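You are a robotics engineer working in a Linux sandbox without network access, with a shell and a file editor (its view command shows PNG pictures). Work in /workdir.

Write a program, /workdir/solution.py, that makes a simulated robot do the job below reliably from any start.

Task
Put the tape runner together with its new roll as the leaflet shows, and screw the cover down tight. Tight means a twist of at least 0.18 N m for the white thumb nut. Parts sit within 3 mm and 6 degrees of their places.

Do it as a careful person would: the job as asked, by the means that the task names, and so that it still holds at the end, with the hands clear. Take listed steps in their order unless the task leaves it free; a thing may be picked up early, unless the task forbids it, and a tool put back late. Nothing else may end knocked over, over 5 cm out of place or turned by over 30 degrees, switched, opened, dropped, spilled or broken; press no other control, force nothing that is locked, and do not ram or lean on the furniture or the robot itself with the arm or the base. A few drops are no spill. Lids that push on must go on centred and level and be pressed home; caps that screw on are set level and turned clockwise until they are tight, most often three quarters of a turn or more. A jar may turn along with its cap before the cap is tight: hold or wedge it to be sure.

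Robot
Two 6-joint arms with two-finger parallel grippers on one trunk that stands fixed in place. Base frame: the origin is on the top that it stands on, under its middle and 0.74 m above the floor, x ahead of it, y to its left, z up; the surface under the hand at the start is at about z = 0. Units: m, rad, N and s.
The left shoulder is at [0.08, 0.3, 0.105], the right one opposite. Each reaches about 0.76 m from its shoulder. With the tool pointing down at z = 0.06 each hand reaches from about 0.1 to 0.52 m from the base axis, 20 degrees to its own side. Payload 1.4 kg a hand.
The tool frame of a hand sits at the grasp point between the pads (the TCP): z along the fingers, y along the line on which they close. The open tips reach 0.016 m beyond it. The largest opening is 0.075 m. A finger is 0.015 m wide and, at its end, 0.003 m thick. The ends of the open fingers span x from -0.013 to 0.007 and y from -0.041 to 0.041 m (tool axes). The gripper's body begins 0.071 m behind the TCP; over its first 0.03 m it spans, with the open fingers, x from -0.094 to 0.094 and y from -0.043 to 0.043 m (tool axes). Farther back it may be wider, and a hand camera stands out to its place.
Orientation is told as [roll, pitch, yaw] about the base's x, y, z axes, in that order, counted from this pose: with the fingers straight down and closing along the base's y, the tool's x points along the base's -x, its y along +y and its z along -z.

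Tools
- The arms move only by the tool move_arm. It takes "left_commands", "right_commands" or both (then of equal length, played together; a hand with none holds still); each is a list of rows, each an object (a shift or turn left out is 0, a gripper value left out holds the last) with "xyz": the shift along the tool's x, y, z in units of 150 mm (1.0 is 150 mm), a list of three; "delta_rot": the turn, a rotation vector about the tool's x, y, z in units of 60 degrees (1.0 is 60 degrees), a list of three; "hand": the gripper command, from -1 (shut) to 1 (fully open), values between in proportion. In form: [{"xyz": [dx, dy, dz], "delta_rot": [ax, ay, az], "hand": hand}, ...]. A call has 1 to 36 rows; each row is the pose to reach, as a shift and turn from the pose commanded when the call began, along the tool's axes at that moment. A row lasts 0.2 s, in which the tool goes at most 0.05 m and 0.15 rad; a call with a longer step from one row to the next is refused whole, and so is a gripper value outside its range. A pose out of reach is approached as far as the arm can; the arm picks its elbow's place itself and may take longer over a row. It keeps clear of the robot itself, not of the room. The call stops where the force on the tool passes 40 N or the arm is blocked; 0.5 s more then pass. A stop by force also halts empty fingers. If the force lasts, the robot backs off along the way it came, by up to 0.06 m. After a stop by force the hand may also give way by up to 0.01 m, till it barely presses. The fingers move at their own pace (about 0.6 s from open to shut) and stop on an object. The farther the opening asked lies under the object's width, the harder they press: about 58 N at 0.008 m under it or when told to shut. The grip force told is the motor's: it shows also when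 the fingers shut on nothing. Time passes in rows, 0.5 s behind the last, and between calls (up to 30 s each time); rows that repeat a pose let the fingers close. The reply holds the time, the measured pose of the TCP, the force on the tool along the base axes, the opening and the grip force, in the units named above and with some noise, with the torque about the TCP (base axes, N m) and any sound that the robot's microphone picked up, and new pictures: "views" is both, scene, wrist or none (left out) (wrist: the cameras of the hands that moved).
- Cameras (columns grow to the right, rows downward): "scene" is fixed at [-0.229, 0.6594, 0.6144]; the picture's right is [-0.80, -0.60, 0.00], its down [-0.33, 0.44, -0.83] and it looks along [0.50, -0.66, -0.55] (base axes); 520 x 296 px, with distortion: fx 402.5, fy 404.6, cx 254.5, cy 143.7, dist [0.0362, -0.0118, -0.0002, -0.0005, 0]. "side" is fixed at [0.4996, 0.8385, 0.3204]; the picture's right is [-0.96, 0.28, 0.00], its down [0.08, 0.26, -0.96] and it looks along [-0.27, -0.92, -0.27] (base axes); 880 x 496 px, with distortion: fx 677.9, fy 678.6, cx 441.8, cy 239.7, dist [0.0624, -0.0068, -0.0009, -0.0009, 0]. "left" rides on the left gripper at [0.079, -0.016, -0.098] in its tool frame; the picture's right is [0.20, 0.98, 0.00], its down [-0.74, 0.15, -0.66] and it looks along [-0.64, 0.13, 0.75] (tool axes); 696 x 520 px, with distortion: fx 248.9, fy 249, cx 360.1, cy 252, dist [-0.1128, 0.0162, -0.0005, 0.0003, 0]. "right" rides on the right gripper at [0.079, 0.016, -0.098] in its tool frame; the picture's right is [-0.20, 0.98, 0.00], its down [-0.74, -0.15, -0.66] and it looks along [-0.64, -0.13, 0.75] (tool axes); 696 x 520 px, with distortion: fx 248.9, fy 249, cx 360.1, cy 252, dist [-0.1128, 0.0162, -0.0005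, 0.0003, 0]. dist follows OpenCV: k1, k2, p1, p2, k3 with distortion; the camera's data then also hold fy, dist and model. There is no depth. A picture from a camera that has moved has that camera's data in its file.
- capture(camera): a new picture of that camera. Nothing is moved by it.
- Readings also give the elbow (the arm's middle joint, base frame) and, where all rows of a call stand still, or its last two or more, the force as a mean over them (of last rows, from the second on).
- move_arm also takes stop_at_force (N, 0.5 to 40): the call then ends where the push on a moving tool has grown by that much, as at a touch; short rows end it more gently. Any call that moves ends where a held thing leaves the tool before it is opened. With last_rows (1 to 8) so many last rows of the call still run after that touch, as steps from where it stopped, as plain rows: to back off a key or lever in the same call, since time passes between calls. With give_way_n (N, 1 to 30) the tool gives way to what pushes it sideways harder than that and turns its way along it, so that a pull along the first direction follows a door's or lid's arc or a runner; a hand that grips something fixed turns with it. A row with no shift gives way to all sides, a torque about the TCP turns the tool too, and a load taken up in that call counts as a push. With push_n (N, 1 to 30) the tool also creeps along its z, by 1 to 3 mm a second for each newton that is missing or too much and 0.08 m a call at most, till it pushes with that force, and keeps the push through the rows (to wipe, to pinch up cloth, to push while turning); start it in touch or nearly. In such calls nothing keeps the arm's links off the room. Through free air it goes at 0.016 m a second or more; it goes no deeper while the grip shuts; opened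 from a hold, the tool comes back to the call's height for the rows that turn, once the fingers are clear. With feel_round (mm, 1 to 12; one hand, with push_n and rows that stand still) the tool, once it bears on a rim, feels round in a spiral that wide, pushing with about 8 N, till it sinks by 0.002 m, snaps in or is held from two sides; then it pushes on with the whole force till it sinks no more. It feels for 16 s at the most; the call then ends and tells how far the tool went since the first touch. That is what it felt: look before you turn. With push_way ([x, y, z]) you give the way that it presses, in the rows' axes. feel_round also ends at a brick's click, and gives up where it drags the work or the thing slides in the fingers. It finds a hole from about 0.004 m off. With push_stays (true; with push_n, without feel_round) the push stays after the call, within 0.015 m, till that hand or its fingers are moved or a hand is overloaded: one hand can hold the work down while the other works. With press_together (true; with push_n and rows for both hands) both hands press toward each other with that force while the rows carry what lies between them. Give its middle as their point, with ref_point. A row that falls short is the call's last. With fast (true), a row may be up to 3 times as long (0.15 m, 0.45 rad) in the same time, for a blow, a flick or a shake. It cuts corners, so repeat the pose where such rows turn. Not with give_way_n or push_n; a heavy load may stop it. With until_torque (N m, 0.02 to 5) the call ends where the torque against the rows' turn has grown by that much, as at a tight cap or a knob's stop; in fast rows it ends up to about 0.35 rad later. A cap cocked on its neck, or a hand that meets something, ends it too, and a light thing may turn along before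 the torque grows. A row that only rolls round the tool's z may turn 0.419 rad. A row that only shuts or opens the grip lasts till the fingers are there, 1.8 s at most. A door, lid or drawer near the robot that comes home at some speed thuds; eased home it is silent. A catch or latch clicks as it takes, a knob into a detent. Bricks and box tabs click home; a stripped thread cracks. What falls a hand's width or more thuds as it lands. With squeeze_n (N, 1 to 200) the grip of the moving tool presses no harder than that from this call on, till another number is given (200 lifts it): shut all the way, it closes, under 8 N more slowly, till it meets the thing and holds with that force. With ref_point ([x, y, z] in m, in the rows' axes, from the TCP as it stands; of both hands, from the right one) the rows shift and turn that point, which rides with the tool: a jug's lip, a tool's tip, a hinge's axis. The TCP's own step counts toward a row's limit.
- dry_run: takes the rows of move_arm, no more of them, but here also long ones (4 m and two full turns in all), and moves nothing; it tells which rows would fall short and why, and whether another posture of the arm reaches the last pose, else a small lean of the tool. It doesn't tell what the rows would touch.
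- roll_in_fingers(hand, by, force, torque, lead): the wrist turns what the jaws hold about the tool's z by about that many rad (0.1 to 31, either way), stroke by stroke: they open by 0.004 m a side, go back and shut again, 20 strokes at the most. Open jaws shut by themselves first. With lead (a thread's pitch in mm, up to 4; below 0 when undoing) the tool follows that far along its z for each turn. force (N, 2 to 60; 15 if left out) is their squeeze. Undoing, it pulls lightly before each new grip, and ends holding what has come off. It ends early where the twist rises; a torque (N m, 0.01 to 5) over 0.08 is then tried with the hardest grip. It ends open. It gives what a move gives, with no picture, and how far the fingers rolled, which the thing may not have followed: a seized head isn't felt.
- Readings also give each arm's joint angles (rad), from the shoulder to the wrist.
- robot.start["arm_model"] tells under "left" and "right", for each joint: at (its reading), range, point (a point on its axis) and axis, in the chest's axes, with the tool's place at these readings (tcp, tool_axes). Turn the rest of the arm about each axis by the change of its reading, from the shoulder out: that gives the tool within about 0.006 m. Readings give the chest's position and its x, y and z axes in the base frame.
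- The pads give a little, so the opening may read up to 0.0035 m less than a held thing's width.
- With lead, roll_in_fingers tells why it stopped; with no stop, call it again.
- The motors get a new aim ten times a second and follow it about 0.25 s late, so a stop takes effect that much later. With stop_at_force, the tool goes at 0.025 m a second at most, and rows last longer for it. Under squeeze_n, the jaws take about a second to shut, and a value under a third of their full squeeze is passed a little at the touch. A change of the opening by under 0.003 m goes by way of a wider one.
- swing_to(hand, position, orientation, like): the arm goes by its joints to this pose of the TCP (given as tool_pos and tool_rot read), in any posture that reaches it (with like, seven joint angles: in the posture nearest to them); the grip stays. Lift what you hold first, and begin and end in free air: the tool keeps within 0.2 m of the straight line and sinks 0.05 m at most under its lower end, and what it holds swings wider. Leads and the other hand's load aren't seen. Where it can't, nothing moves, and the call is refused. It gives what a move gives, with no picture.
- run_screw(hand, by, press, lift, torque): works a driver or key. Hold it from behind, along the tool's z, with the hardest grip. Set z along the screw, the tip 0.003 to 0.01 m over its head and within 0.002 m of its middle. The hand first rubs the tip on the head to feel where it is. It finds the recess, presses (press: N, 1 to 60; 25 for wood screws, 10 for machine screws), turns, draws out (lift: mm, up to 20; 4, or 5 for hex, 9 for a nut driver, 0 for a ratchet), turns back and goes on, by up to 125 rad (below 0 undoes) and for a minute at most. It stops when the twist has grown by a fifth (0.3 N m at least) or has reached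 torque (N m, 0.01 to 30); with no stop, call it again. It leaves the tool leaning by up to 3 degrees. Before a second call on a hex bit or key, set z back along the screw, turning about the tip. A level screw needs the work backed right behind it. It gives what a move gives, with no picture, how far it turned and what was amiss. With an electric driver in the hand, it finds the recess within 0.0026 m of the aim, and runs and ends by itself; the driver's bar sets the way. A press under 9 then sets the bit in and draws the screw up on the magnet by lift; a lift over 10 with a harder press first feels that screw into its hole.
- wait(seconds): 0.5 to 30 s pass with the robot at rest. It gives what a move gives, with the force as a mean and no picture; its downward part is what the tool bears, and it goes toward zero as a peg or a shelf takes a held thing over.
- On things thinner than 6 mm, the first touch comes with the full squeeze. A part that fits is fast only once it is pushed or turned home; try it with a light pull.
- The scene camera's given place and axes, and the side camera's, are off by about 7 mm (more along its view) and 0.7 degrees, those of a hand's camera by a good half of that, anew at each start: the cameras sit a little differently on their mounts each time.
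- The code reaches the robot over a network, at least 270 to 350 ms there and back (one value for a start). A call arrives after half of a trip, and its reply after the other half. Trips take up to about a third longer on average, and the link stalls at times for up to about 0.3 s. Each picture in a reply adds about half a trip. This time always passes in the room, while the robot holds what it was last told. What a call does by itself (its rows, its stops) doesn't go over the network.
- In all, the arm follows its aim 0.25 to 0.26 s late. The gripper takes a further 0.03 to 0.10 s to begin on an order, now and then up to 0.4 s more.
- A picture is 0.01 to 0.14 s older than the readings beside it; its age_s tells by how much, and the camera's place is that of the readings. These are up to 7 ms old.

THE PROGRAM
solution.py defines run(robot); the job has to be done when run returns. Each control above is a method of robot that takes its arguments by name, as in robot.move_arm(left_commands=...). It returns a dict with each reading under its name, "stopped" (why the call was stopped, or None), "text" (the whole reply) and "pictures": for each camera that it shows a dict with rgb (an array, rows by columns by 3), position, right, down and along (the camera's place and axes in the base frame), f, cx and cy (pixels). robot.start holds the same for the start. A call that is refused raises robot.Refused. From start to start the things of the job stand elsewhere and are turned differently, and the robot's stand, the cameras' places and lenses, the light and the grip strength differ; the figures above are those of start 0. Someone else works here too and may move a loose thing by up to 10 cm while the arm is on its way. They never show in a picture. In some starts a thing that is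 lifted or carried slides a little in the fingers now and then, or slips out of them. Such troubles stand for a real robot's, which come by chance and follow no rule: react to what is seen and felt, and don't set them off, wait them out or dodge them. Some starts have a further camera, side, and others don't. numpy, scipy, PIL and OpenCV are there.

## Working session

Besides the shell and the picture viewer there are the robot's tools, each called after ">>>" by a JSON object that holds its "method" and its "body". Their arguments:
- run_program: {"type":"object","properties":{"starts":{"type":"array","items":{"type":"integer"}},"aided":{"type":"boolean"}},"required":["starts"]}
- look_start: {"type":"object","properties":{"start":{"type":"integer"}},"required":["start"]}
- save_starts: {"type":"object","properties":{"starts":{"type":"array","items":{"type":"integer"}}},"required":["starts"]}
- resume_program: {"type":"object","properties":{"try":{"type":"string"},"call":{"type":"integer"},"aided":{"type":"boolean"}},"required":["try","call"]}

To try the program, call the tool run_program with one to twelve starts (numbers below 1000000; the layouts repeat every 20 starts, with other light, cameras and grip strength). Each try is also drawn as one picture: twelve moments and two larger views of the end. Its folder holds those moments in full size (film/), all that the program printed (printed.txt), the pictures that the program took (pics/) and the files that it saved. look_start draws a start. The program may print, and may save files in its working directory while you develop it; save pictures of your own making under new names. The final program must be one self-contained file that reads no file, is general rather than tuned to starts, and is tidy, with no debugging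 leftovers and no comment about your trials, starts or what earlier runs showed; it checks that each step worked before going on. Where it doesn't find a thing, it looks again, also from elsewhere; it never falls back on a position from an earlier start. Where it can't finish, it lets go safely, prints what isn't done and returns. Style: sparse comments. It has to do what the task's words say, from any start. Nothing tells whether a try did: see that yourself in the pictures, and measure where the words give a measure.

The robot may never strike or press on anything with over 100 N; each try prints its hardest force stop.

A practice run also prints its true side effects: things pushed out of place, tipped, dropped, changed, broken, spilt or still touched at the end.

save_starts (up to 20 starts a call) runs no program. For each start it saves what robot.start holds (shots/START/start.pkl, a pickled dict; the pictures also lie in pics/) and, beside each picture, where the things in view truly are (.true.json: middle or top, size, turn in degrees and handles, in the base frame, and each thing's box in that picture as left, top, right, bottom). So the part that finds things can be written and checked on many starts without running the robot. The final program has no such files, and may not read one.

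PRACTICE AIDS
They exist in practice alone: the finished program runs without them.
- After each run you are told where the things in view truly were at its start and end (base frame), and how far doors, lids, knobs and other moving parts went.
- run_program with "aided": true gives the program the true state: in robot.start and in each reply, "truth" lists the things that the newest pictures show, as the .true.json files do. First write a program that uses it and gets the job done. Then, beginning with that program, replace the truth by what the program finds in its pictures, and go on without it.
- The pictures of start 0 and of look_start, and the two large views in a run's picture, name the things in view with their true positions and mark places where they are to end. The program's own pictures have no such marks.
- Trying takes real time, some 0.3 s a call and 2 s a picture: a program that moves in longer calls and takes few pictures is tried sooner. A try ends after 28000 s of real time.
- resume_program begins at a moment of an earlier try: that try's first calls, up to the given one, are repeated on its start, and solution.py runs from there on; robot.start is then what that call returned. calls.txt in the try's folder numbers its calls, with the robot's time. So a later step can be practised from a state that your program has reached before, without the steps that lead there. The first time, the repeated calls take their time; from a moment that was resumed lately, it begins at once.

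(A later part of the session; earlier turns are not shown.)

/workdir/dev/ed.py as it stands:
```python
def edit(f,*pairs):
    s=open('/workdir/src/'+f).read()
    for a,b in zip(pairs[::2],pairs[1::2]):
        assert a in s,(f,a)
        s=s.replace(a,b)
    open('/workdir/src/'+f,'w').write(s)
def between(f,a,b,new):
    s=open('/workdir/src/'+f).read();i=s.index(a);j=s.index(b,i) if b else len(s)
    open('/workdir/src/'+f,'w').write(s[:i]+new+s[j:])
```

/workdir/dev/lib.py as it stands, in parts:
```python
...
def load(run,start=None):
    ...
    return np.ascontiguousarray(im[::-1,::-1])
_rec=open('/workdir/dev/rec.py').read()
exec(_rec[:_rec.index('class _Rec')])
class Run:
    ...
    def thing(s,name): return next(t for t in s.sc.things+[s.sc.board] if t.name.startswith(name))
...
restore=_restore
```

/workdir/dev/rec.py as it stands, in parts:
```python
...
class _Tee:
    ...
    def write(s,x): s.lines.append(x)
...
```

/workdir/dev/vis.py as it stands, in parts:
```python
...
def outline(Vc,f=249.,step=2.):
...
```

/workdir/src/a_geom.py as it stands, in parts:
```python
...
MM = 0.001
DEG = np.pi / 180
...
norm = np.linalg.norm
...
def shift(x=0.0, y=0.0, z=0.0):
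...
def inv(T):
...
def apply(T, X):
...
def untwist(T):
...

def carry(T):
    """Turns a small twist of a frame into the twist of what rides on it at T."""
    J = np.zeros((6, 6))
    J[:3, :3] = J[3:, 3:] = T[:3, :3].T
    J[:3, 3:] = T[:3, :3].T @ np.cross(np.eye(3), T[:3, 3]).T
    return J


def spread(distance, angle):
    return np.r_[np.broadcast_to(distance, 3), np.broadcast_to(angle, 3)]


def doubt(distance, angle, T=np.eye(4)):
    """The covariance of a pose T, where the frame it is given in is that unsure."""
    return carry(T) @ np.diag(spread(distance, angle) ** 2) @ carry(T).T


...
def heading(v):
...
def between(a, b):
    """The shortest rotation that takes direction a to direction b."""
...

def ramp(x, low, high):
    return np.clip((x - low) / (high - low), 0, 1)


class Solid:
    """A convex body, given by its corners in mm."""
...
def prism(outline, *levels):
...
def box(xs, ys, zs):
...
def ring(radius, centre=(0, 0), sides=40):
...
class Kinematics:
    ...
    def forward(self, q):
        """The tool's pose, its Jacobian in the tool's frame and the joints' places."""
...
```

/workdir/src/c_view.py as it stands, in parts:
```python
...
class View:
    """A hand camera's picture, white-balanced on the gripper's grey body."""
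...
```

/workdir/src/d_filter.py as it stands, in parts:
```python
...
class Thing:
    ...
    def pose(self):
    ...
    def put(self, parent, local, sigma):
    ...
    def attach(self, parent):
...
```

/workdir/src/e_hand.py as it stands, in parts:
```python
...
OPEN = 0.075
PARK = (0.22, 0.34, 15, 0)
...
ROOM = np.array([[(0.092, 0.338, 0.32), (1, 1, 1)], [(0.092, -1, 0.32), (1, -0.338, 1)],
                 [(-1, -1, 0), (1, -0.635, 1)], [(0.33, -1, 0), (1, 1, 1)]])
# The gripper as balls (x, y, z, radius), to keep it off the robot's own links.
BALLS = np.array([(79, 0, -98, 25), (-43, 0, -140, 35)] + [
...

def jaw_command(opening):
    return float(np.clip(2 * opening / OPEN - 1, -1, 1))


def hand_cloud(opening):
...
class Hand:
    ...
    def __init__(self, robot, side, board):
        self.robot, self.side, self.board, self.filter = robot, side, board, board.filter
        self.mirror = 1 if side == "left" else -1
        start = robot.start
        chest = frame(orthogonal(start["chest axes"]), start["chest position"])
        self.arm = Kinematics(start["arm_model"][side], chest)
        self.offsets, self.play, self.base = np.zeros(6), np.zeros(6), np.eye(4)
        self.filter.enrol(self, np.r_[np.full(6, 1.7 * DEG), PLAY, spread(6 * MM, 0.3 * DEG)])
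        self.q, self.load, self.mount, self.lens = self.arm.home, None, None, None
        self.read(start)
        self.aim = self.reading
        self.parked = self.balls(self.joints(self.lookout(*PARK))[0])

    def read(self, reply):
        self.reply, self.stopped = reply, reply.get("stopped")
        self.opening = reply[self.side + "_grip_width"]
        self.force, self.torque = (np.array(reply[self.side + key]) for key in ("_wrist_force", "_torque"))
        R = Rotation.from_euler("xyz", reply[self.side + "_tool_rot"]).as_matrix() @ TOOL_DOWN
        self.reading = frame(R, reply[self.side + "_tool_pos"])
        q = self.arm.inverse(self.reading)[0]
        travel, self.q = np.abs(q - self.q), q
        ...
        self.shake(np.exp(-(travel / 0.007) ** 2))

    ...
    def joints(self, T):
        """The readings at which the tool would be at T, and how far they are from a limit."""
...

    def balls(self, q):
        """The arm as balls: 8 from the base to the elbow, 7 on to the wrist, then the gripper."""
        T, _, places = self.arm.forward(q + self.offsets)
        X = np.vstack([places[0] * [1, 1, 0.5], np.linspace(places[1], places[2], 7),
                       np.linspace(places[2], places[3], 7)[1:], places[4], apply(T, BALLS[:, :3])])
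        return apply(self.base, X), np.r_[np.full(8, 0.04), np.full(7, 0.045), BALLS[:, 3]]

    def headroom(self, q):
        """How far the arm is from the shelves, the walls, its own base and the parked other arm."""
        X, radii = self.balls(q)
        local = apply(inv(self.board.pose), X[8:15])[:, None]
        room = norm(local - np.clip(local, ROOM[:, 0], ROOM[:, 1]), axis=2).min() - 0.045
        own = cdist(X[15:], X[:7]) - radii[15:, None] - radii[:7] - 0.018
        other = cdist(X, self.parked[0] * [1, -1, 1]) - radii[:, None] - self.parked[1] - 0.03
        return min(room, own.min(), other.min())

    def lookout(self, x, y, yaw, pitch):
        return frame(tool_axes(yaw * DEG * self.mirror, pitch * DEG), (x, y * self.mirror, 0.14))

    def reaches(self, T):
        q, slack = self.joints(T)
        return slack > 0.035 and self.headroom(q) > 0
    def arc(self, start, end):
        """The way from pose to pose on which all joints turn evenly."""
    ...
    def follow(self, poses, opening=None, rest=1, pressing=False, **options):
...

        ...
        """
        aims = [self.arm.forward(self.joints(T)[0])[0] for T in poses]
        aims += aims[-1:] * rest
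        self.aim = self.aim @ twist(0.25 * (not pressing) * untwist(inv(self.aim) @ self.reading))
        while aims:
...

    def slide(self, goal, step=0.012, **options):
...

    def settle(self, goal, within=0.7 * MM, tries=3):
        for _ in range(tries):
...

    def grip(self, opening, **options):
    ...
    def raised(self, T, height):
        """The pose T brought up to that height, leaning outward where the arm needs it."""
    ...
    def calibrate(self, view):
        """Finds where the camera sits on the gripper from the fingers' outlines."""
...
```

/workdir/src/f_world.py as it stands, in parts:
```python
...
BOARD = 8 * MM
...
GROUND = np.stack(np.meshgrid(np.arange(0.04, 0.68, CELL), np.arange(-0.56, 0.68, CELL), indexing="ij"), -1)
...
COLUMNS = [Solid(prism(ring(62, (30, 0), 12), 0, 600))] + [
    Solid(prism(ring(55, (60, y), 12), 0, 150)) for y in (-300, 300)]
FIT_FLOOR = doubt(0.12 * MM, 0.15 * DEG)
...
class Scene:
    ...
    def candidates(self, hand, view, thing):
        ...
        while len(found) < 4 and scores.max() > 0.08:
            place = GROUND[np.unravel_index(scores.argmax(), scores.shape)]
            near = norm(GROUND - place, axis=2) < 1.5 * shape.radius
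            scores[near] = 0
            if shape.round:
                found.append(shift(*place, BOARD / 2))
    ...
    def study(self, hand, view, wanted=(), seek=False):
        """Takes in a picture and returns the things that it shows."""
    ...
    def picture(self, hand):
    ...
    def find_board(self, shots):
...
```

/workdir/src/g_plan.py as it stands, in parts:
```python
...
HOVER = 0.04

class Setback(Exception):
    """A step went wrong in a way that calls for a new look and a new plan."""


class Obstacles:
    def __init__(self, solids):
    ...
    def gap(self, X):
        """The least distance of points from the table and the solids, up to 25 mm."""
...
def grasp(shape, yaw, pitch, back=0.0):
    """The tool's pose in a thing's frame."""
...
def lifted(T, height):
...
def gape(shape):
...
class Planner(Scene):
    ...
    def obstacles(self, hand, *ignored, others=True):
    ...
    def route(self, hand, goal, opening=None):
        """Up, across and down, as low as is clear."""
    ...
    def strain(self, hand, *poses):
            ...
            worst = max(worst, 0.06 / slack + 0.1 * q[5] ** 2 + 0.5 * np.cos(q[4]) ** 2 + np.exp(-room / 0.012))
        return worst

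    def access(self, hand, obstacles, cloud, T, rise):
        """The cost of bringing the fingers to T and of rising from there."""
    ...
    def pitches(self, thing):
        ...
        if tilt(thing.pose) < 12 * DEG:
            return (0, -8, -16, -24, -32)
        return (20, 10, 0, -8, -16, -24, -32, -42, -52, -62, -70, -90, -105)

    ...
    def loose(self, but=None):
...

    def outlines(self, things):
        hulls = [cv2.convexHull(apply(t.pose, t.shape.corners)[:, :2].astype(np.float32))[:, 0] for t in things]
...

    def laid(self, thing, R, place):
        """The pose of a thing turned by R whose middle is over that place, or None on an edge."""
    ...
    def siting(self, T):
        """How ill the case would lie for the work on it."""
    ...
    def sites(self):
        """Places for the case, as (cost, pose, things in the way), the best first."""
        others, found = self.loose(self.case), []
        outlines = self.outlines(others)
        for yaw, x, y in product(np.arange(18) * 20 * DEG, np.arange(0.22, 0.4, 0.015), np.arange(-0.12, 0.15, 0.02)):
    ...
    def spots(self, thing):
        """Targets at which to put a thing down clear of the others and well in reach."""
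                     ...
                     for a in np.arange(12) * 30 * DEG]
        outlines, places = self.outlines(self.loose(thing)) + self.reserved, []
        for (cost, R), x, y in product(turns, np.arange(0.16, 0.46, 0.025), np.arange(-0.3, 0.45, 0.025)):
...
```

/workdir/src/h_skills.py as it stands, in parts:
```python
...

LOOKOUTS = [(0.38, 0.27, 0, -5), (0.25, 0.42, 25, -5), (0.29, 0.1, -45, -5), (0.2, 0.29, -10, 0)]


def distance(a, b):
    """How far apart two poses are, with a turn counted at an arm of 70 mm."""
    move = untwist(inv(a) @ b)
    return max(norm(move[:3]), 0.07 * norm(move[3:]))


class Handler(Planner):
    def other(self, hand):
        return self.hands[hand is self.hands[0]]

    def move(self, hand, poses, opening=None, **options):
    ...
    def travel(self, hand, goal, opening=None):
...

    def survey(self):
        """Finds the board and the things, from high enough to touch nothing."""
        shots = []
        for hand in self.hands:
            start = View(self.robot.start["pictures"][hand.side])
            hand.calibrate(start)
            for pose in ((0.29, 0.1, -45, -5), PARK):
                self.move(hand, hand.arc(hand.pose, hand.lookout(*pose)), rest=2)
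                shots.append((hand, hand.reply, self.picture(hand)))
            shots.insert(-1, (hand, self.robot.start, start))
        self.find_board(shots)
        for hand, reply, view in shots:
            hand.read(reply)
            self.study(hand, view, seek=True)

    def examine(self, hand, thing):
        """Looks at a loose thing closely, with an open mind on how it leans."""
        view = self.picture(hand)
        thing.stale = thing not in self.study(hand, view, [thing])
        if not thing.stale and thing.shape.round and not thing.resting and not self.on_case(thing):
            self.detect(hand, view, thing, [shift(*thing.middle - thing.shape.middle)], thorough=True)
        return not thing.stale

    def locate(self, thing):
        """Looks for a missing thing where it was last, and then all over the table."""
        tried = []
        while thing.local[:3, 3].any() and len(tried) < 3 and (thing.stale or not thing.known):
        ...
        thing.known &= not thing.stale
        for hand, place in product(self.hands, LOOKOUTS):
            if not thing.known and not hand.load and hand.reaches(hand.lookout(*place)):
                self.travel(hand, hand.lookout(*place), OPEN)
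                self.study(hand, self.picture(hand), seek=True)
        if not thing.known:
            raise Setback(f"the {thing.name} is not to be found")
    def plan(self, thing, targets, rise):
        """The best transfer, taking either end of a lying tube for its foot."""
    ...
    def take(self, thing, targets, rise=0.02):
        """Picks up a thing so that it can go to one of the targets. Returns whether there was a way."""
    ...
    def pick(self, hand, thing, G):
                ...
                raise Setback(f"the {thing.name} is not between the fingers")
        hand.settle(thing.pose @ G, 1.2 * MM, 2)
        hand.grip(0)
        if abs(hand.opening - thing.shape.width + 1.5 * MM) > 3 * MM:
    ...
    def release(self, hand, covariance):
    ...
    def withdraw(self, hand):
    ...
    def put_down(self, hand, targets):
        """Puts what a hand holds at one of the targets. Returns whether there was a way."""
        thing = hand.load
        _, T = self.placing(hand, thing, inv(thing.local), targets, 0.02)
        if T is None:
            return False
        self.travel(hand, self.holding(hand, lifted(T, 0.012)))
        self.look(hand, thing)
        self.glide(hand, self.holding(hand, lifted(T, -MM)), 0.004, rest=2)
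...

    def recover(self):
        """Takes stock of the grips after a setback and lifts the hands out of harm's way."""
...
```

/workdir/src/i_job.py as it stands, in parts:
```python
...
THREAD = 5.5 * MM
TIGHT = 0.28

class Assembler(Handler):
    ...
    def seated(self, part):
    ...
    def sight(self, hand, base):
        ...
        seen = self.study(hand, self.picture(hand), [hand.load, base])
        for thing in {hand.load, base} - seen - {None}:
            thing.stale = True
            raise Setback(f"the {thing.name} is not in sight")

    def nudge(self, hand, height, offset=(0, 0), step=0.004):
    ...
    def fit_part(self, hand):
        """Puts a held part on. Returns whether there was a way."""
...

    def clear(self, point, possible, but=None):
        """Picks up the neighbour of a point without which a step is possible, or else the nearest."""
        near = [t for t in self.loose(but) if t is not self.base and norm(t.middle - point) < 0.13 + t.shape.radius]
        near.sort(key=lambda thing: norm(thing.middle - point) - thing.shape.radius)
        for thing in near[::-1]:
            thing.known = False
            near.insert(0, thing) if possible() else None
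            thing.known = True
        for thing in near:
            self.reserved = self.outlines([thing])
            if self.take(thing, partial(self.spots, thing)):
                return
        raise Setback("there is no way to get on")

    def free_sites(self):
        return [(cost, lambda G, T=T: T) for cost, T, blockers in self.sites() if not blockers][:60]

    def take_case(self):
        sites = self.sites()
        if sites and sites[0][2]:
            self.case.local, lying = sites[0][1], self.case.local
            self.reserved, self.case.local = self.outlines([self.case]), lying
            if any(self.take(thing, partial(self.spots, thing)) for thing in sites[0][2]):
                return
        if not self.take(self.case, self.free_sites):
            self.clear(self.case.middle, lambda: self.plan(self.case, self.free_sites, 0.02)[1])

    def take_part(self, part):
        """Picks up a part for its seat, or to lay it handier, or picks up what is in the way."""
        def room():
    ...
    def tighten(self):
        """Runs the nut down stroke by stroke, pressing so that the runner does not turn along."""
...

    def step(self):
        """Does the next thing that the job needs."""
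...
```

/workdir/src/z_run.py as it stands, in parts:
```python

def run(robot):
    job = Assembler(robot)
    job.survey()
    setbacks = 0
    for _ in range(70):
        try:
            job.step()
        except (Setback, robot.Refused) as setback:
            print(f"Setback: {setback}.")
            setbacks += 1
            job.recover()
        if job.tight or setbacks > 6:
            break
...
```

```bash
cd /workdir/dev; export OMP_NUM_THREADS=1; cat > /tmp/e.py <<'E'
import sys;sys.path.insert(0,'/workdir/dev')
from ed import *
edit('g_plan.py','''class Setback(Exception):
    """A step went wrong in a way that calls for a new look and a new plan."""


''','')
edit('h_skills.py','''def distance(a, b):
    """How far apart two poses are, with a turn counted at an arm of 70 mm."""
    move = untwist(inv(a) @ b)
    return max(norm(move[:3]), 0.07 * norm(move[3:]))


''','')
edit('a_geom.py','def carry(T):','''def distance(a, b):
    """How far apart two poses are, with a turn counted at an arm of 70 mm."""
    move = untwist(inv(a) @ b)
    return max(norm(move[:3]), 0.07 * norm(move[3:]))


def carry(T):''','def spread(distance, angle):\n    return np.r_[np.broadcast_to(distance, 3)','def spread(length, angle):\n    return np.r_[np.broadcast_to(length, 3)',
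'def doubt(distance, angle','def doubt(length, angle','spread(distance, angle) ** 2','spread(length, angle) ** 2',
'def ramp(x','''def outside(X, low, high):
    """How far points lie outside a box."""
    return norm(X - np.clip(X, low, high), axis=-1)


def ramp(x''')
between('e_hand.py','# The gripper as balls','PLAY =','''# The gripper as balls (x, y, z, radius) and the arm's foot as a box, as the robot keeps them apart.
BALLS = np.array([(88, 19, -146, 27), (78, 22, -100, 16), (-43, 0, -140, 35), (-43, 0, -55, 47)] + [
    (x, side * y, z, radius) for side in (-1, 1)
    for x, y, z, radius in ((-3, 34, -66, 23), (0, 28, -36, 19), (4, 22, 1, 14))]) * MM
FOOT = np.array([11, 81, 58]) * MM
''')
edit('e_hand.py','def jaw_command','''class Setback(Exception):
    """A step went wrong in a way that calls for a new look and a new plan."""


def jaw_command''',
'''        self.aim = self.reading
        self.parked = self.balls(self.joints(self.lookout(*PARK))[0])
''','''        self.aim, self.trail, self.balked = self.reading, [self.pose], []
        self.parked = self.balls(self.joints(self.lookout(*PARK))[0])
''',
'''        self.reply, self.stopped = reply, reply.get("stopped")
''','''        self.reply = reply
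        self.stopped = reply.get("stopped") or "out of reach" * ("hand out of reach" in reply.get("text", ""))
''')
between('e_hand.py','    def balls(self','    def lookout','''    def balls(self, q):
        """The arm as balls: 10 from the shoulder to the elbow, 7 on to the wrist, then the gripper."""
        T, _, places = self.arm.forward(q)
        X = np.vstack([np.linspace(places[1], places[2], 10), np.linspace(places[2], places[3], 7)[1:],
                       places[4], apply(T, BALLS[:, :3] * [1, -self.mirror, 1])])
        return X, np.r_[np.full(10, 0.039), np.full(7, 0.045), BALLS[:, 3]]

    def overhead(self, q):
        """How far the forearm is from the shelves and the walls."""
        X = apply(inv(self.board.pose) @ self.base, self.balls(q + self.offsets)[0][10:17])
        return outside(X[:, None], ROOM[:, 0], ROOM[:, 1]).min() - 0.045

    def headroom(self, q):
        """How far the arm is from the room, from itself and from the parked other arm."""
        X, radii = self.balls(q)
        own = cdist(X[17:], X[:8]) - radii[17:, None] - radii[:8]
        foot = outside(X[17:] - self.arm.waist * [1, 1, 0], -FOOT, FOOT) - radii[17:] - 0.02
        other = cdist(X, self.parked[0] * [1, -1, 1]) - radii[:, None] - self.parked[1] - 0.03
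        return min(self.overhead(q), own.min(), foot.min(), other.min())

''')
edit('e_hand.py','''        aims = [self.arm.forward(self.joints(T)[0])[0] for T in poses]
''','''        joints = [self.joints(T)[0] for T in poses]
        if self.board.known and min(map(self.overhead, joints)) < min(self.overhead(self.q), 0) - 8 * MM:
            self.balked.append(poses[-1])
            raise Setback(f"the {self.side} arm would come too near a shelf")
        self.trail, aims = [self.pose] + poses, [self.arm.forward(q)[0] for q in joints]
''','''    def settle(''','''    def back_off(self):
        """Goes back a little along the way on which it was stopped, and shuns that way's end from now on."""
        self.balked.append(self.trail[-1])
        reached = np.argmin([distance(self.pose, T) for T in self.trail])
        self.slide(self.trail[max(reached - 2, 0)], 0.006)

    def settle(''')
edit('f_world.py','''    Solid(prism(ring(55, (60, y), 12), 0, 150)) for y in (-300, 300)]''','''    Solid(corners) for y in (-300, 300)
    for corners in (prism(ring(42, (62, y), 12), 0, 130), box((22, 98), (y - 102, y + 102), (0, 22)))]''')
edit('g_plan.py','''            return (0, -8, -16, -24, -32)
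        return (20, 10,''','''            return (0, -8, -16, -24, -32, 8, 16, 24, 32)
        return (32, 20, 10,''',
'''        return worst
''','''        return worst + sum(4 * np.exp(-(distance(poses[0], T) / 0.025) ** 2) for T in hand.balked)
''')
edit('h_skills.py','''            thing = hand.load
            if thing:
                hand.grip(0)
''','''            thing = hand.load
            if hand.stopped and "left the tool" not in hand.stopped:
                hand.back_off()
            if thing:
                hand.grip(0)
''','''        hand.settle(thing.pose @ G, 1.2 * MM, 2)
''','''        if not hand.settle(thing.pose @ G, 1.2 * MM, 2) or distance(hand.pose, thing.pose @ G) > 5 * MM:
            raise Setback(f"the {hand.side} hand does not get to the {thing.name}")
''')
E
python /tmp/e.py; cat > t_plan.py <<'E'
# offline planning on true layouts: can every part be taken, and how?
from lib import *
import json,sys,time
np.set_printoptions(precision=1,suppress=True,linewidth=200)
R=Run(20,47);sc=R.sc;restore(sc,R.states[('at',153)]);h=sc.hands[1];t=R.thing('nose')
for targets,rise in ((partial(sc.seating,t),sc.rise(t)),(partial(sc.spots,t),.02)):
    t0=time.time();c,hand,G,T=sc.plan(t,targets,rise);print(c,time.time()-t0)
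    if hand:
        P,Q=t.pose@G,T@G;print(hand.side,np.arcsin(P[2,0])/DEG,heading(-P[:2,0])/DEG,T[:3,3],hand.headroom(hand.joints(P)[0]))
        print(len(sc.route(hand,P@shift(z=-HOVER),.034) or []))
ob=sc.obstacles(h,t,others=False);cl=hand_cloud(gape(t.shape))
for p in (0,8,16,24,32):
    row=[]
    for y in range(-90,61,15):
        T=shift(*t.pose[:3,3])@grasp(t.shape,y*DEG,p*DEG);q,s=h.joints(T)
        row.append(f'{h.headroom(q)*1000:.0f}/{ob.gap(apply(T,cl))*1000:.0f}/{sc.access(h,ob,cl,T,.025):.1f}')
    print(p,*row)
E
python t_plan.py
```

```text
2.5401890204777358 0.25853967666625977
right 24.08329593136935 -55.32738785549867 [ 0.3 -0.1  0. ] 0.012409198681733645
12
2.801632889305285 0.7742435932159424
right 24.08329593136935 -55.32738785549867 [ 0.3 -0.2  0. ] 0.012409198681733645
12
0 -20/9/inf -16/9/inf -10/-7/inf -2/-28/inf -14/-28/inf -36/-28/inf -55/-27/inf -46/-28/inf -25/-7/inf -13/9/inf -19/9/inf
8 -16/10/inf -9/10/inf -1/-7/inf 4/-17/inf -14/-16/inf -31/-15/inf -44/-15/inf -44/-17/inf -30/-8/inf -13/10/inf -13/10/inf
16 -10/10/inf -1/10/inf 8/-5/inf 4/-7/inf -10/-4/inf -22/-4/inf -32/-4/inf -36/-7/inf -30/-5/inf -19/10/inf -7/10/inf
24 -3/9/inf 7/9/inf 15/3/0.8 6/4/1.0 -4/6/inf -13/6/inf -21/6/inf -26/4/inf -26/3/inf -21/9/inf -15/9/inf
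32 -6/9/inf 6/9/0.9 14/9/0.6 8/9/0.8 1/9/inf -6/9/inf -12/9/inf -17/9/inf -20/9/inf -20/9/inf -19/9/inf
```

```bash
cd /workdir; sed -n '/^#197 tighten/,$p' runs/020_start41/trace.txt | grep -v -E 'grip \(|see cover' | sed -E 's/short \[[^]]*\] \[[^]]*\]//; s/ d\[[^]]*\] \[[^]]*\]//' | cut -c1-150 | awk 'NR<12 || NR>72'; cd dev; python nut.py 20 41 | tail -32
```

```text
#197 tighten
   198 mv r n11 at [292. -66.  92.]  F[1.4 0.7 0.3] T0.01 w43.9   
   199 see thumb nut True q0.99 sc0.61 sh1.00 su0 tilt0.4 misfit [0.5 0.1 0.2] [0.1 0.3 0. ]
   200 mv r n2 at [291. -67.  73.]  F[ 0.5 -1.1  0.8] T0.05 w43.9   
   201 mv r n1 at [291. -66.  72.]  F[-0.8 -1.5  0.1] T-0.04 w43.9   
   202 see thumb nut True q0.99 sc0.57 sh1.00 su0 tilt0.3 misfit [0.5 0.1 0.2] [0.  0.3 0. ]
   203 mv r n1 at [292. -66.  72.]  F[-0.4 -2.6 -0.9] T-0.06 w43.9   
   204 mv r n1 at [293. -65.  73.]  F[-1.1 -2.2 -0.6] T-0.05 w43.9   
   206 mv r n22 at [290. -63.  71.]  F[ 2.  -1.   8.4] T0.07 w26.5   
   207 mv r n1 at [290. -63.  72.]  F[-1.8 -2.4  0.1] T0.01 w26.5   
   209 mv r n21 at [293. -64.  71.]  F[0.9 1.4 0.4] T-0.06 w43.6   
   293 mv r n1 at [283. -73.  65.]  F[-0.8  1.4 17.2] T0.03 w27.0   
   294 mv r n1 at [283. -73.  65.]  F[ 0.7  0.8 18.4] T0.05 w27.0   
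   295 mv r n1 at [283. -73.  65.]  F[ 0.   1.2 19.2] T0.06 w27.0   
   296 mv r n1 at [282. -73.  65.]  F[ 0.4  1.7 18.9] T0.03 w27.0   
   297 mv r n1 at [283. -74.  66.]  F[0.3 0.9 5.7] T0.00 w27.0   
   299 mv r n9 at [285. -71.  66.]  F[ 0.3  0.8 -0.9] T-0.02 w44.0   
   300 see thumb nut True q0.98 sc0.63 sh1.00 su1 tilt0.7 misfit [ 0.3  1.  -4.7] [0.4 0.4 0. ]
   301 mv r n1 at [284. -72.  67.]  F[2.1 1.5 0.2] T0.01 w44.0   
   303 mv r n22 at [280. -70.  65.]  F[ 1.9 -2.2  8.4] T0.04 w26.6   
   304 mv r n1 at [281. -71.  65.]  F[0.3 0.5 1. ] T-0.04 w26.6   
   306 mv r n21 at [284. -72.  65.]  F[2.8 2.3 0.7] T0.02 w43.4   
   307 see thumb nut True q0.98 sc0.60 sh1.00 su0 tilt0.5 misfit [ 0.3  1.1 -5.1] [0.3 0.4 0. ]
   308 mv r n1 at [283. -73.  66.]  F[0.7 1.5 0.5] T-0.02 w43.4   
   310 mv r n22 at [283. -73.  66.]  F[2.1 2.7 3.7] T-0.03 w26.6 stopped in row 4 (right hand): the torque grew by the amount asked; the commanded pos
   311 mv r n1 at [283. -73.  66.]  F[1.9 2.4 3.3] T-0.07 w26.6   
   313 mv r n1 at [282. -72.  66.]  F[-1.  -1.8 -0.6] T0.00 w43.7   
   314 see thumb nut True q0.99 sc0.63 sh1.00 su0 tilt0.8 misfit [ 0.3  1.1 -5.1] [0.5 0.6 0. ]
   315 mv r n1 at [283. -72.  67.]  F[-1.  -0.5 -0.2] T0.00 w43.7   
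#316 snug right [282. -70.  45.] . 0.0400
   317 mv r n1 at [283. -74.  65.]  F[-0.4  3.3 16.9] T-0.01 w26.6   
   318 mv r n1 at [283. -74.  65.]  F[-1.6  1.8 16.1] T0.06 w26.6   
   319 mv r n1 at [283. -74.  65.]  F[-0.3  3.2 17.7] T0.07 w26.6   
   320 mv r n1 at [283. -74.  65.]  F[-2.1  1.1 16.7] T0.04 w26.6   
   321 mv r n1 at [283. -74.  65.]  F[-1.3  0.6 16.2] T0.03 w26.6   
   322 mv r n1 at [283. -74.  65.]  F[-0.3  0.8 19.8] T0.01 w26.6   
   323 mv r n1 at [282. -74.  64.]  F[ 1.4  2.3 20.8] T0.09 w26.6   
   324 mv r n1 at [282. -74.  64.]  F[ 0.6  1.5 21.9] T0.04 w26.6   
   325 mv r n1 at [281. -74.  64.]  F[ 1.3  0.1 21.5] T0.05 w26.6   
   326 mv r n1 at [281. -74.  65.]  F[1.6 1.4 9.3] T-0.03 w26.6   
   328 mv r n9 at [281. -72.  66.]  F[-1.1 -1.6 -0.6] T-0.01 w43.4   
   329 see thumb nut True q0.99 sc0.64 sh1.00 su0 tilt0.7 misfit [ 0.3  1.1 -5.2] [0.4 0.6 0. ]
   330 mv r n1 at [282. -74.  66.]  F[ 1.1  2.6 -0.9] T0.02 w43.4   
   331 mv r n1 at [282. -74.  66.]  F[ 1.   1.  -0.2] T-0.04 w43.4   
   333 mv r n22 at [281. -74.  64.]  F[ 4.  -0.7  9.3] T0.02 w26.3   
   334 mv r n1 at [281. -75.  65.]  F[2.7 1.3 5.3] T0.03 w26.3   
   336 mv r n21 at [283. -75.  66.]  F[1.1 0.6 0.8] T0.01 w43.3   
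   337 see thumb nut True q0.98 sc0.62 sh1.00 su0 tilt0.6 misfit [ 0.3  1.1 -5.6] [0.4 0.3 0. ]
   338 mv r n1 at [283. -75.  66.]  F[0.4 1.4 0.3] T-0.01 w43.3   
   339 mv r n1 at [283. -75.  66.]  F[ 1.1  0.6 -0.2] T-0.01 w43.3   
   341 mv r n22 at [278. -74.  65.]  F[ 0.3 -0.4  4.8] T0.14 w26.4   
   342 mv r n1 at [279. -74.  65.]  F[-1.4 -0.5  0.1] T-0.02 w26.4   
   344 mv r n21 at [282. -76.  66.]  F[ 0.  -0.9  0.6] T-0.04 w43.2   
   345 see thumb nut True q0.97 sc0.60 sh1.00 su0 tilt0.6 misfit [ 0.3  1.2 -6. ] [0.5 0.1 0. ]
   346 mv r n1 at [280. -76.  65.]  F[ 0.  -0.2  0.5] T-0.01 w43.2   
   347 mv r n1 at [281. -76.  66.]  F[0.8 1.3 0.7] T-0.01 w43.2   
   349 mv r n22 at [281. -78.  66.]  F[1.9 2.1 3. ] T-0.06 w26.0 stopped in row 5 (right hand): the torque grew by the amount asked; the commanded pos
   350 mv r n1 at [281. -78.  66.]  F[1.1 1.8 2. ] T-0.02 w26.0   
   352 mv r n2 at [280. -75.  65.]  F[ 2.   0.6 -0.1] T0.00 w43.2   
   353 see thumb nut True q0.98 sc0.62 sh1.00 su0 tilt0.8 misfit [ 0.4  1.2 -6.1] [0.7 0.1 0. ]
   354 mv r n1 at [280. -77.  65.]  F[ 0.   1.  -0.9] T-0.02 w43.2   
   355 mv r n1 at [280. -76.  65.]  F[ 0.8  1.4 -0.2] T-0.01 w43.2   
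#356 snug right [280. -74.  43.] . 0.0400
   357 mv r n1 at [281. -77.  63.]  F[ 1.   4.  16.5] T-0.04 w26.4   
   358 mv r n1 at [281. -77.  63.]  F[-2.   1.5 11.8] T0.30 w26.5   
   359 mv r n1 at [282. -77.  63.]  F[-1.5  1.9 14.5] T0.30 w26.3   
   360 mv r n1 at [282. -77.  63.]  F[-1.2  2.  14. ] T0.35 w26.2   
The thumb nut takes 0.31 N m more than in running down.
   361 mv r n1 at [282. -77.  63.]  F[0.3 1.  5. ] T-0.03 w26.2   
   363 mv r n4 at [280. -76. 102.]  F[-0.8  0.  -1. ] T-0.01 w44.0   
   364 see thumb nut True q0.97 sc0.67 sh1.00 su0 tilt0.8 misfit [ 0.5  1.2 -6.3] [0.6 0.3 0. ]
#364 stand_clear
   365 mv r n17 at [ 223. -341.  139.]  F[ 1.1  1.1 -0.1] T-0.02 w44.0   
The tape runner is put together and its cover is screwed down tight.
214 nut turned 148.0 case 1 total 295 [0.288, -0.061, 0.056] 0 T [0.05]  
221 nut turned 149.0 case 1 total 443 [0.288, -0.061, 0.056] 0 T [0.07]  
228 nut turned 149.0 case 1 total 591 [0.287, -0.062, 0.055] 0 T [0.04]  
235 nut turned 149.0 case 1 total 739 [0.287, -0.062, 0.055] 0 T [0.02]  
243 nut turned 149.0 case 1 total 887 [0.286, -0.062, 0.054] 0 T [0.03]  
249 nut turned 148.0 case 0 total 1035 [0.286, -0.062, 0.054] 0 T [0.05]  
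255 nut turned 148.0 case 1 total 1182 [0.285, -0.061, 0.054] 0 T [0.03]  
262 nut turned 150.0 case 1 total 1331 [0.284, -0.062, 0.053] 0 T [-0.01]  
268 nut turned 149.0 case 1 total 1479 [0.284, -0.062, 0.053] 0 T [0.08]  
274 nut turned 148.0 case 5 total 1622 [0.279, -0.063, 0.053] 0 T [0.03]  
289 nut turned 6.0 case 0 total 1628 [0.279, -0.064, 0.052] 0 T [0.0]  
290 nut turned 8.0 case 0 total 1636 [0.279, -0.065, 0.052] 0 T [0.03]  
291 nut turned 7.0 case 0 total 1643 [0.279, -0.065, 0.052] 0 T [-0.01]  
292 nut turned 8.0 case 0 total 1651 [0.279, -0.065, 0.052] 0 T [0.02]  
293 nut turned 7.0 case 0 total 1658 [0.279, -0.065, 0.052] 0 T [0.03]  
294 nut turned 8.0 case 1 total 1665 [0.279, -0.065, 0.052] 0 T [0.05]  
295 nut turned 7.0 case 0 total 1672 [0.279, -0.065, 0.052] 0 T [0.06]  
296 nut turned 8.0 case 0 total 1680 [0.279, -0.065, 0.052] 0 T [0.03]  
303 nut turned 148.0 case 1 total 1827 [0.278, -0.066, 0.052] 0 T [0.04]  
318 nut turned 7.0 case 0 total 1834 [0.278, -0.067, 0.052] 0 T [0.06]  
319 nut turned 7.0 case 0 total 1841 [0.278, -0.067, 0.052] 0 T [0.07]  
320 nut turned 8.0 case 0 total 1849 [0.278, -0.067, 0.052] 0 T [0.04]  
321 nut turned 7.0 case 0 total 1856 [0.278, -0.068, 0.052] 0 T [0.03]  
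322 nut turned 7.0 case 0 total 1863 [0.278, -0.068, 0.052] 0 T [0.01]  
323 nut turned 8.0 case 0 total 1871 [0.278, -0.068, 0.052] 0 T [0.09]  
324 nut turned 8.0 case 0 total 1879 [0.278, -0.068, 0.052] 0 T [0.04]  
325 nut turned 7.0 case 0 total 1886 [0.278, -0.068, 0.052] 0 T [0.05]  
333 nut turned 149.0 case 2 total 2033 [0.277, -0.069, 0.051] 0 T [0.02]  
341 nut turned 147.0 case 2 total 2178 [0.275, -0.069, 0.051] 0 T [0.14]  
349 nut turned 6.0 case 1 total 2183 [0.276, -0.071, 0.051] 0 T [-0.06] stopped in row 5 ( 
358 nut turned 4.0 case 0 total 2187 [0.276, -0.071, 0.051] 0 T [0.3]  
359 nut turned 5.0 case 1 total 2191 [0.276, -0.071, 0.051] 0 T [0.3]  
```

```bash
cd /workdir/dev; export OMP_NUM_THREADS=1; cat > /tmp/e.py <<'E'
import sys;sys.path.insert(0,'/workdir/dev')
from ed import *
between('g_plan.py','    def outlines(self','    def laid(','''    def outline(self, thing, T):
        """Points round a thing at T, and one in its middle, seen from above."""
        hull = cv2.convexHull(apply(T, thing.shape.corners)[:, :2].astype(np.float32))[:, 0]
        points = np.vstack([np.linspace(a, b, int(norm(b - a) / 0.015) + 1, False)
                            for a, b in zip(hull, np.roll(hull, -1, 0))])
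        return np.vstack([points[::1 + len(points) // 30], points.mean(0)]).tolist()

''')
edit('g_plan.py','outlines = self.outlines(others)','outlines = [self.outline(thing, thing.pose) for thing in others]',
'outlines, places = self.outlines(self.loose(thing)) + self.reserved, []','outlines, places = [self.outline(other, other.pose) for other in self.loose(thing)] + self.reserved, []')
between('i_job.py','    def clear(self','    def take_part','''    def clear(self, point, possible, but=None):
        """Picks up the neighbour of a point without which a step is possible, or else the nearest."""
        def rank(thing):
            thing.known = False
            helps = possible()
            thing.known = True
            return not helps, norm(thing.middle - point) - thing.shape.radius

        near = [t for t in self.loose(but) if t is not self.base and norm(t.middle - point) < 0.13 + t.shape.radius]
        for thing in sorted(near, key=rank):
            self.reserved = [self.outline(thing, thing.pose)]
            if self.take(thing, partial(self.spots, thing)):
                return
        raise Setback("there is no way to get on")

    def free_sites(self):
        return [(cost, lambda G, T=T: T) for cost, T, blockers in self.sites() if not blockers][:60]

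    def take_case(self):
        """Picks up the case to lay it flat and in reach, or first what is in the way of that."""
        for _, site, blockers in self.sites()[:1]:
            self.reserved = [self.outline(self.case, site)]
            if any(self.take(thing, partial(self.spots, thing)) for thing in blockers):
                return
        self.reserved = []
        if not self.take(self.case, self.free_sites):
            self.clear(self.case.middle, lambda: self.plan(self.case, self.free_sites, 0.02)[1])

''')
edit('i_job.py','''        for thing in {hand.load, base} - seen - {None}:
            thing.stale = True
            raise Setback(f"the {thing.name} is not in sight")
''','''        for thing in (hand.load, base):
            if thing and thing not in seen:
                thing.stale = True
                raise Setback(f"the {thing.name} is not in sight")
''','TIGHT = 0.28','TIGHT = 0.3')
between('i_job.py','    def step(self',None,'''    def unload(self, hand, part):
        """Fits what a hand holds if that is due and can be done, and else puts it down."""
        self.misses += 1
        if not (hand.load is part and self.misses < 4 and self.fit_part(hand)
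                or hand.load is self.case and self.put_down(hand, self.free_sites())
                or self.put_down(hand, self.spots(hand.load))):
            raise Setback(f"there is no place for the {hand.load.name}")
        self.misses, self.reserved = 0, []

    def sited(self):
        return self.fitted > 0 or self.case.parent is None and self.siting(self.case.pose) < 2

    def step(self):
        """Does the next thing that the job needs."""
        if not self.board.known:
            return self.survey()
        part = self.parts[self.fitted] if self.fitted < len(self.parts) else None
        for hand in self.hands:
            if hand.load:
                return self.unload(hand, part if self.sited() else None)
        self.misses = 0
        self.locate(self.base)
        if not self.sited():
            return self.take_case()
        if not part:
            return self.tighten()
        self.locate(part)
        if not self.seated(part):
            return self.take_part(part)
        if part is self.cover:
            self.case.attach(part)
        else:
            part.attach(self.case)
        self.fitted += 1

    def attempt(self, action, *arguments):
        """Returns whether an action went without a setback."""
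        try:
            action(*arguments)
        except (Setback, self.robot.Refused) as setback:
            print(f"Setback: {setback}.")
            return False
        return True

    def work(self):
        setbacks = 0
        for _ in range(100):
            fitted = self.fitted
            if not self.attempt(self.step):
                setbacks += 1
                for hand in self.hands:
                    self.attempt(self.recover, hand)
            if self.fitted > fitted:
                setbacks = 0
            if self.tight or setbacks > 7:
                return

    def stand_clear(self):
        for hand in self.hands:
            if hand.load:
                self.attempt(self.put_down, hand, self.spots(hand.load))
            if hand.load:
                self.attempt(self.let_go, hand)
            if self.board.known:
                self.attempt(self.park, hand)
''')
open('/workdir/src/z_run.py','w').write('''

def run(robot):
    job = Assembler(robot)
    job.work()
    job.stand_clear()
    if job.tight:
        print("The tape runner is put together and its cover is screwed down tight.")
    else:
        left = [f"fitting the {part.name}" for part in job.parts[job.fitted:]]
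        print("Not done:", ", ".join(left + ["tightening the thumb nut"]))
''')
between('h_skills.py','    def recover(self',None,'''    def let_go(self, hand):
        """Lowers what a hand holds until it touches, and opens."""
        height = apply(hand.load.pose, hand.load.shape.corners)[:, 2].min()
        hand.slide(lifted(hand.pose, -height), 0.004, stop_at_force=8)
        self.release(hand, doubt(0.01, 0.1))
        self.withdraw(hand)

    def recover(self, hand):
        """Takes stock of a hand's grip after a setback and lifts it out of harm's way."""
        thing = hand.load
        if hand.stopped and "left the tool" not in hand.stopped:
            hand.back_off()
        if thing:
            hand.grip(0)
        if thing and hand.opening < thing.shape.width - 4.5 * MM:
            print(f"The {thing.name} has slipped out.")
            self.release(hand, doubt(0.01, 0.1))
            thing.put(None, lifted(thing.pose, BOARD - thing.pose[2, 3]), spread(0.01, 0.1))
            thing.known = False
        for height in (0.1, 0.085, 0.07):
            up = hand.raised(hand.pose, height)
            if up is not None:
                return hand.slide(up, 0.008)
''')
between('h_skills.py','    def survey(self','    def examine','''    def survey(self):
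        """Finds the board and the things, from high enough to touch nothing."""
        shots = []
        for hand in self.hands:
            start = View(self.robot.start["pictures"][hand.side])
            hand.calibrate(start)
            for pose in LOOKOUTS[:1 + 2 * self.surveys] + [PARK]:
                self.move(hand, hand.arc(hand.pose, hand.lookout(*pose)), rest=2)
                shots.append((hand, hand.reply, self.picture(hand)))
            shots.insert(-1, (hand, self.robot.start, start))
        self.surveys = 1
        if not self.find_board(shots):
            raise Setback("the board is not to be found")
        for hand, reply, view in shots:
            hand.read(reply)
            self.study(hand, view, seek=True)
        self.search(self.things)

    def search(self, things):
        """Looks all over the table until these things are known."""
        for place, hand in product(LOOKOUTS[::-1], self.hands):
            if not all(thing.known for thing in things) and not hand.load and hand.reaches(hand.lookout(*place)):
                self.travel(hand, hand.lookout(*place), OPEN)
                self.study(hand, self.picture(hand), seek=True)

''')
edit('h_skills.py','''        for hand, place in product(self.hands, LOOKOUTS):
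            if not thing.known and not hand.load and hand.reaches(hand.lookout(*place)):
                self.travel(hand, hand.lookout(*place), OPEN)
                self.study(hand, self.picture(hand), seek=True)
''','''        self.search([thing])
''','LOOKOUTS = [(0.38, 0.27, 0, -5), (0.25, 0.42, 25, -5), (0.29, 0.1, -45, -5), (0.2, 0.29, -10, 0)]',
'''# Poses to look round from: x, y, yaw, pitch. The first three are clear of the shelves wherever the board is.
LOOKOUTS = [(0.29, 0.1, -45, -5), (0.2, 0.29, -10, 0), (0.25, 0.42, 25, -5), (0.36, 0.12, -30, -15),
            (0.38, 0.27, 0, -5)]''',
'''class Handler(Planner):
''','''class Handler(Planner):
    surveys = 0

''')
edit('f_world.py','''        place = GROUND[np.unravel_index(scores.argmax(), scores.shape)]
        self.board.put(None, shift(*place), spread([0.012, 0.012, 1e-5], [1e-5, 1e-5, 2 * DEG]))
        self.board.resting = True
        return scores.max() > 0.15''','''        if scores.max() > 0.1:
            place = GROUND[np.unravel_index(scores.argmax(), scores.shape)]
            self.board.put(None, shift(*place), spread([0.012, 0.012, 1e-5], [1e-5, 1e-5, 2 * DEG]))
            self.board.resting = True
        return self.board.known''')
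E
python /tmp/e.py; grep -n "outlines(" ../src/*; python t_plan.py | head -4; cd ..; dev/build.sh dev; python - <<'E'
import cv2,numpy as np
ims=[]
for s in range(20):
    im=cv2.imread(f'/workdir/shots/{s}/pics/000_scene.png');ims.append(cv2.resize(im[:130,200:],None,fx=1.25,fy=1.25,interpolation=cv2.INTER_CUBIC))
h=min(i.shape[0] for i in ims);w=min(i.shape[1] for i in ims)
cv2.imwrite('/tmp/a.png',np.vstack([np.hstack([i[:h,:w] for i in ims[k:k+4]]) for k in range(0,20,4)]))
E
```

```text
2.5401890204777358 0.2700812816619873
right 24.08329593136935 -55.32738785549867 [ 0.3 -0.1  0. ] 0.012409198681733645
12
2.801632889305285 0.7873427867889404
2198 solution.py
```

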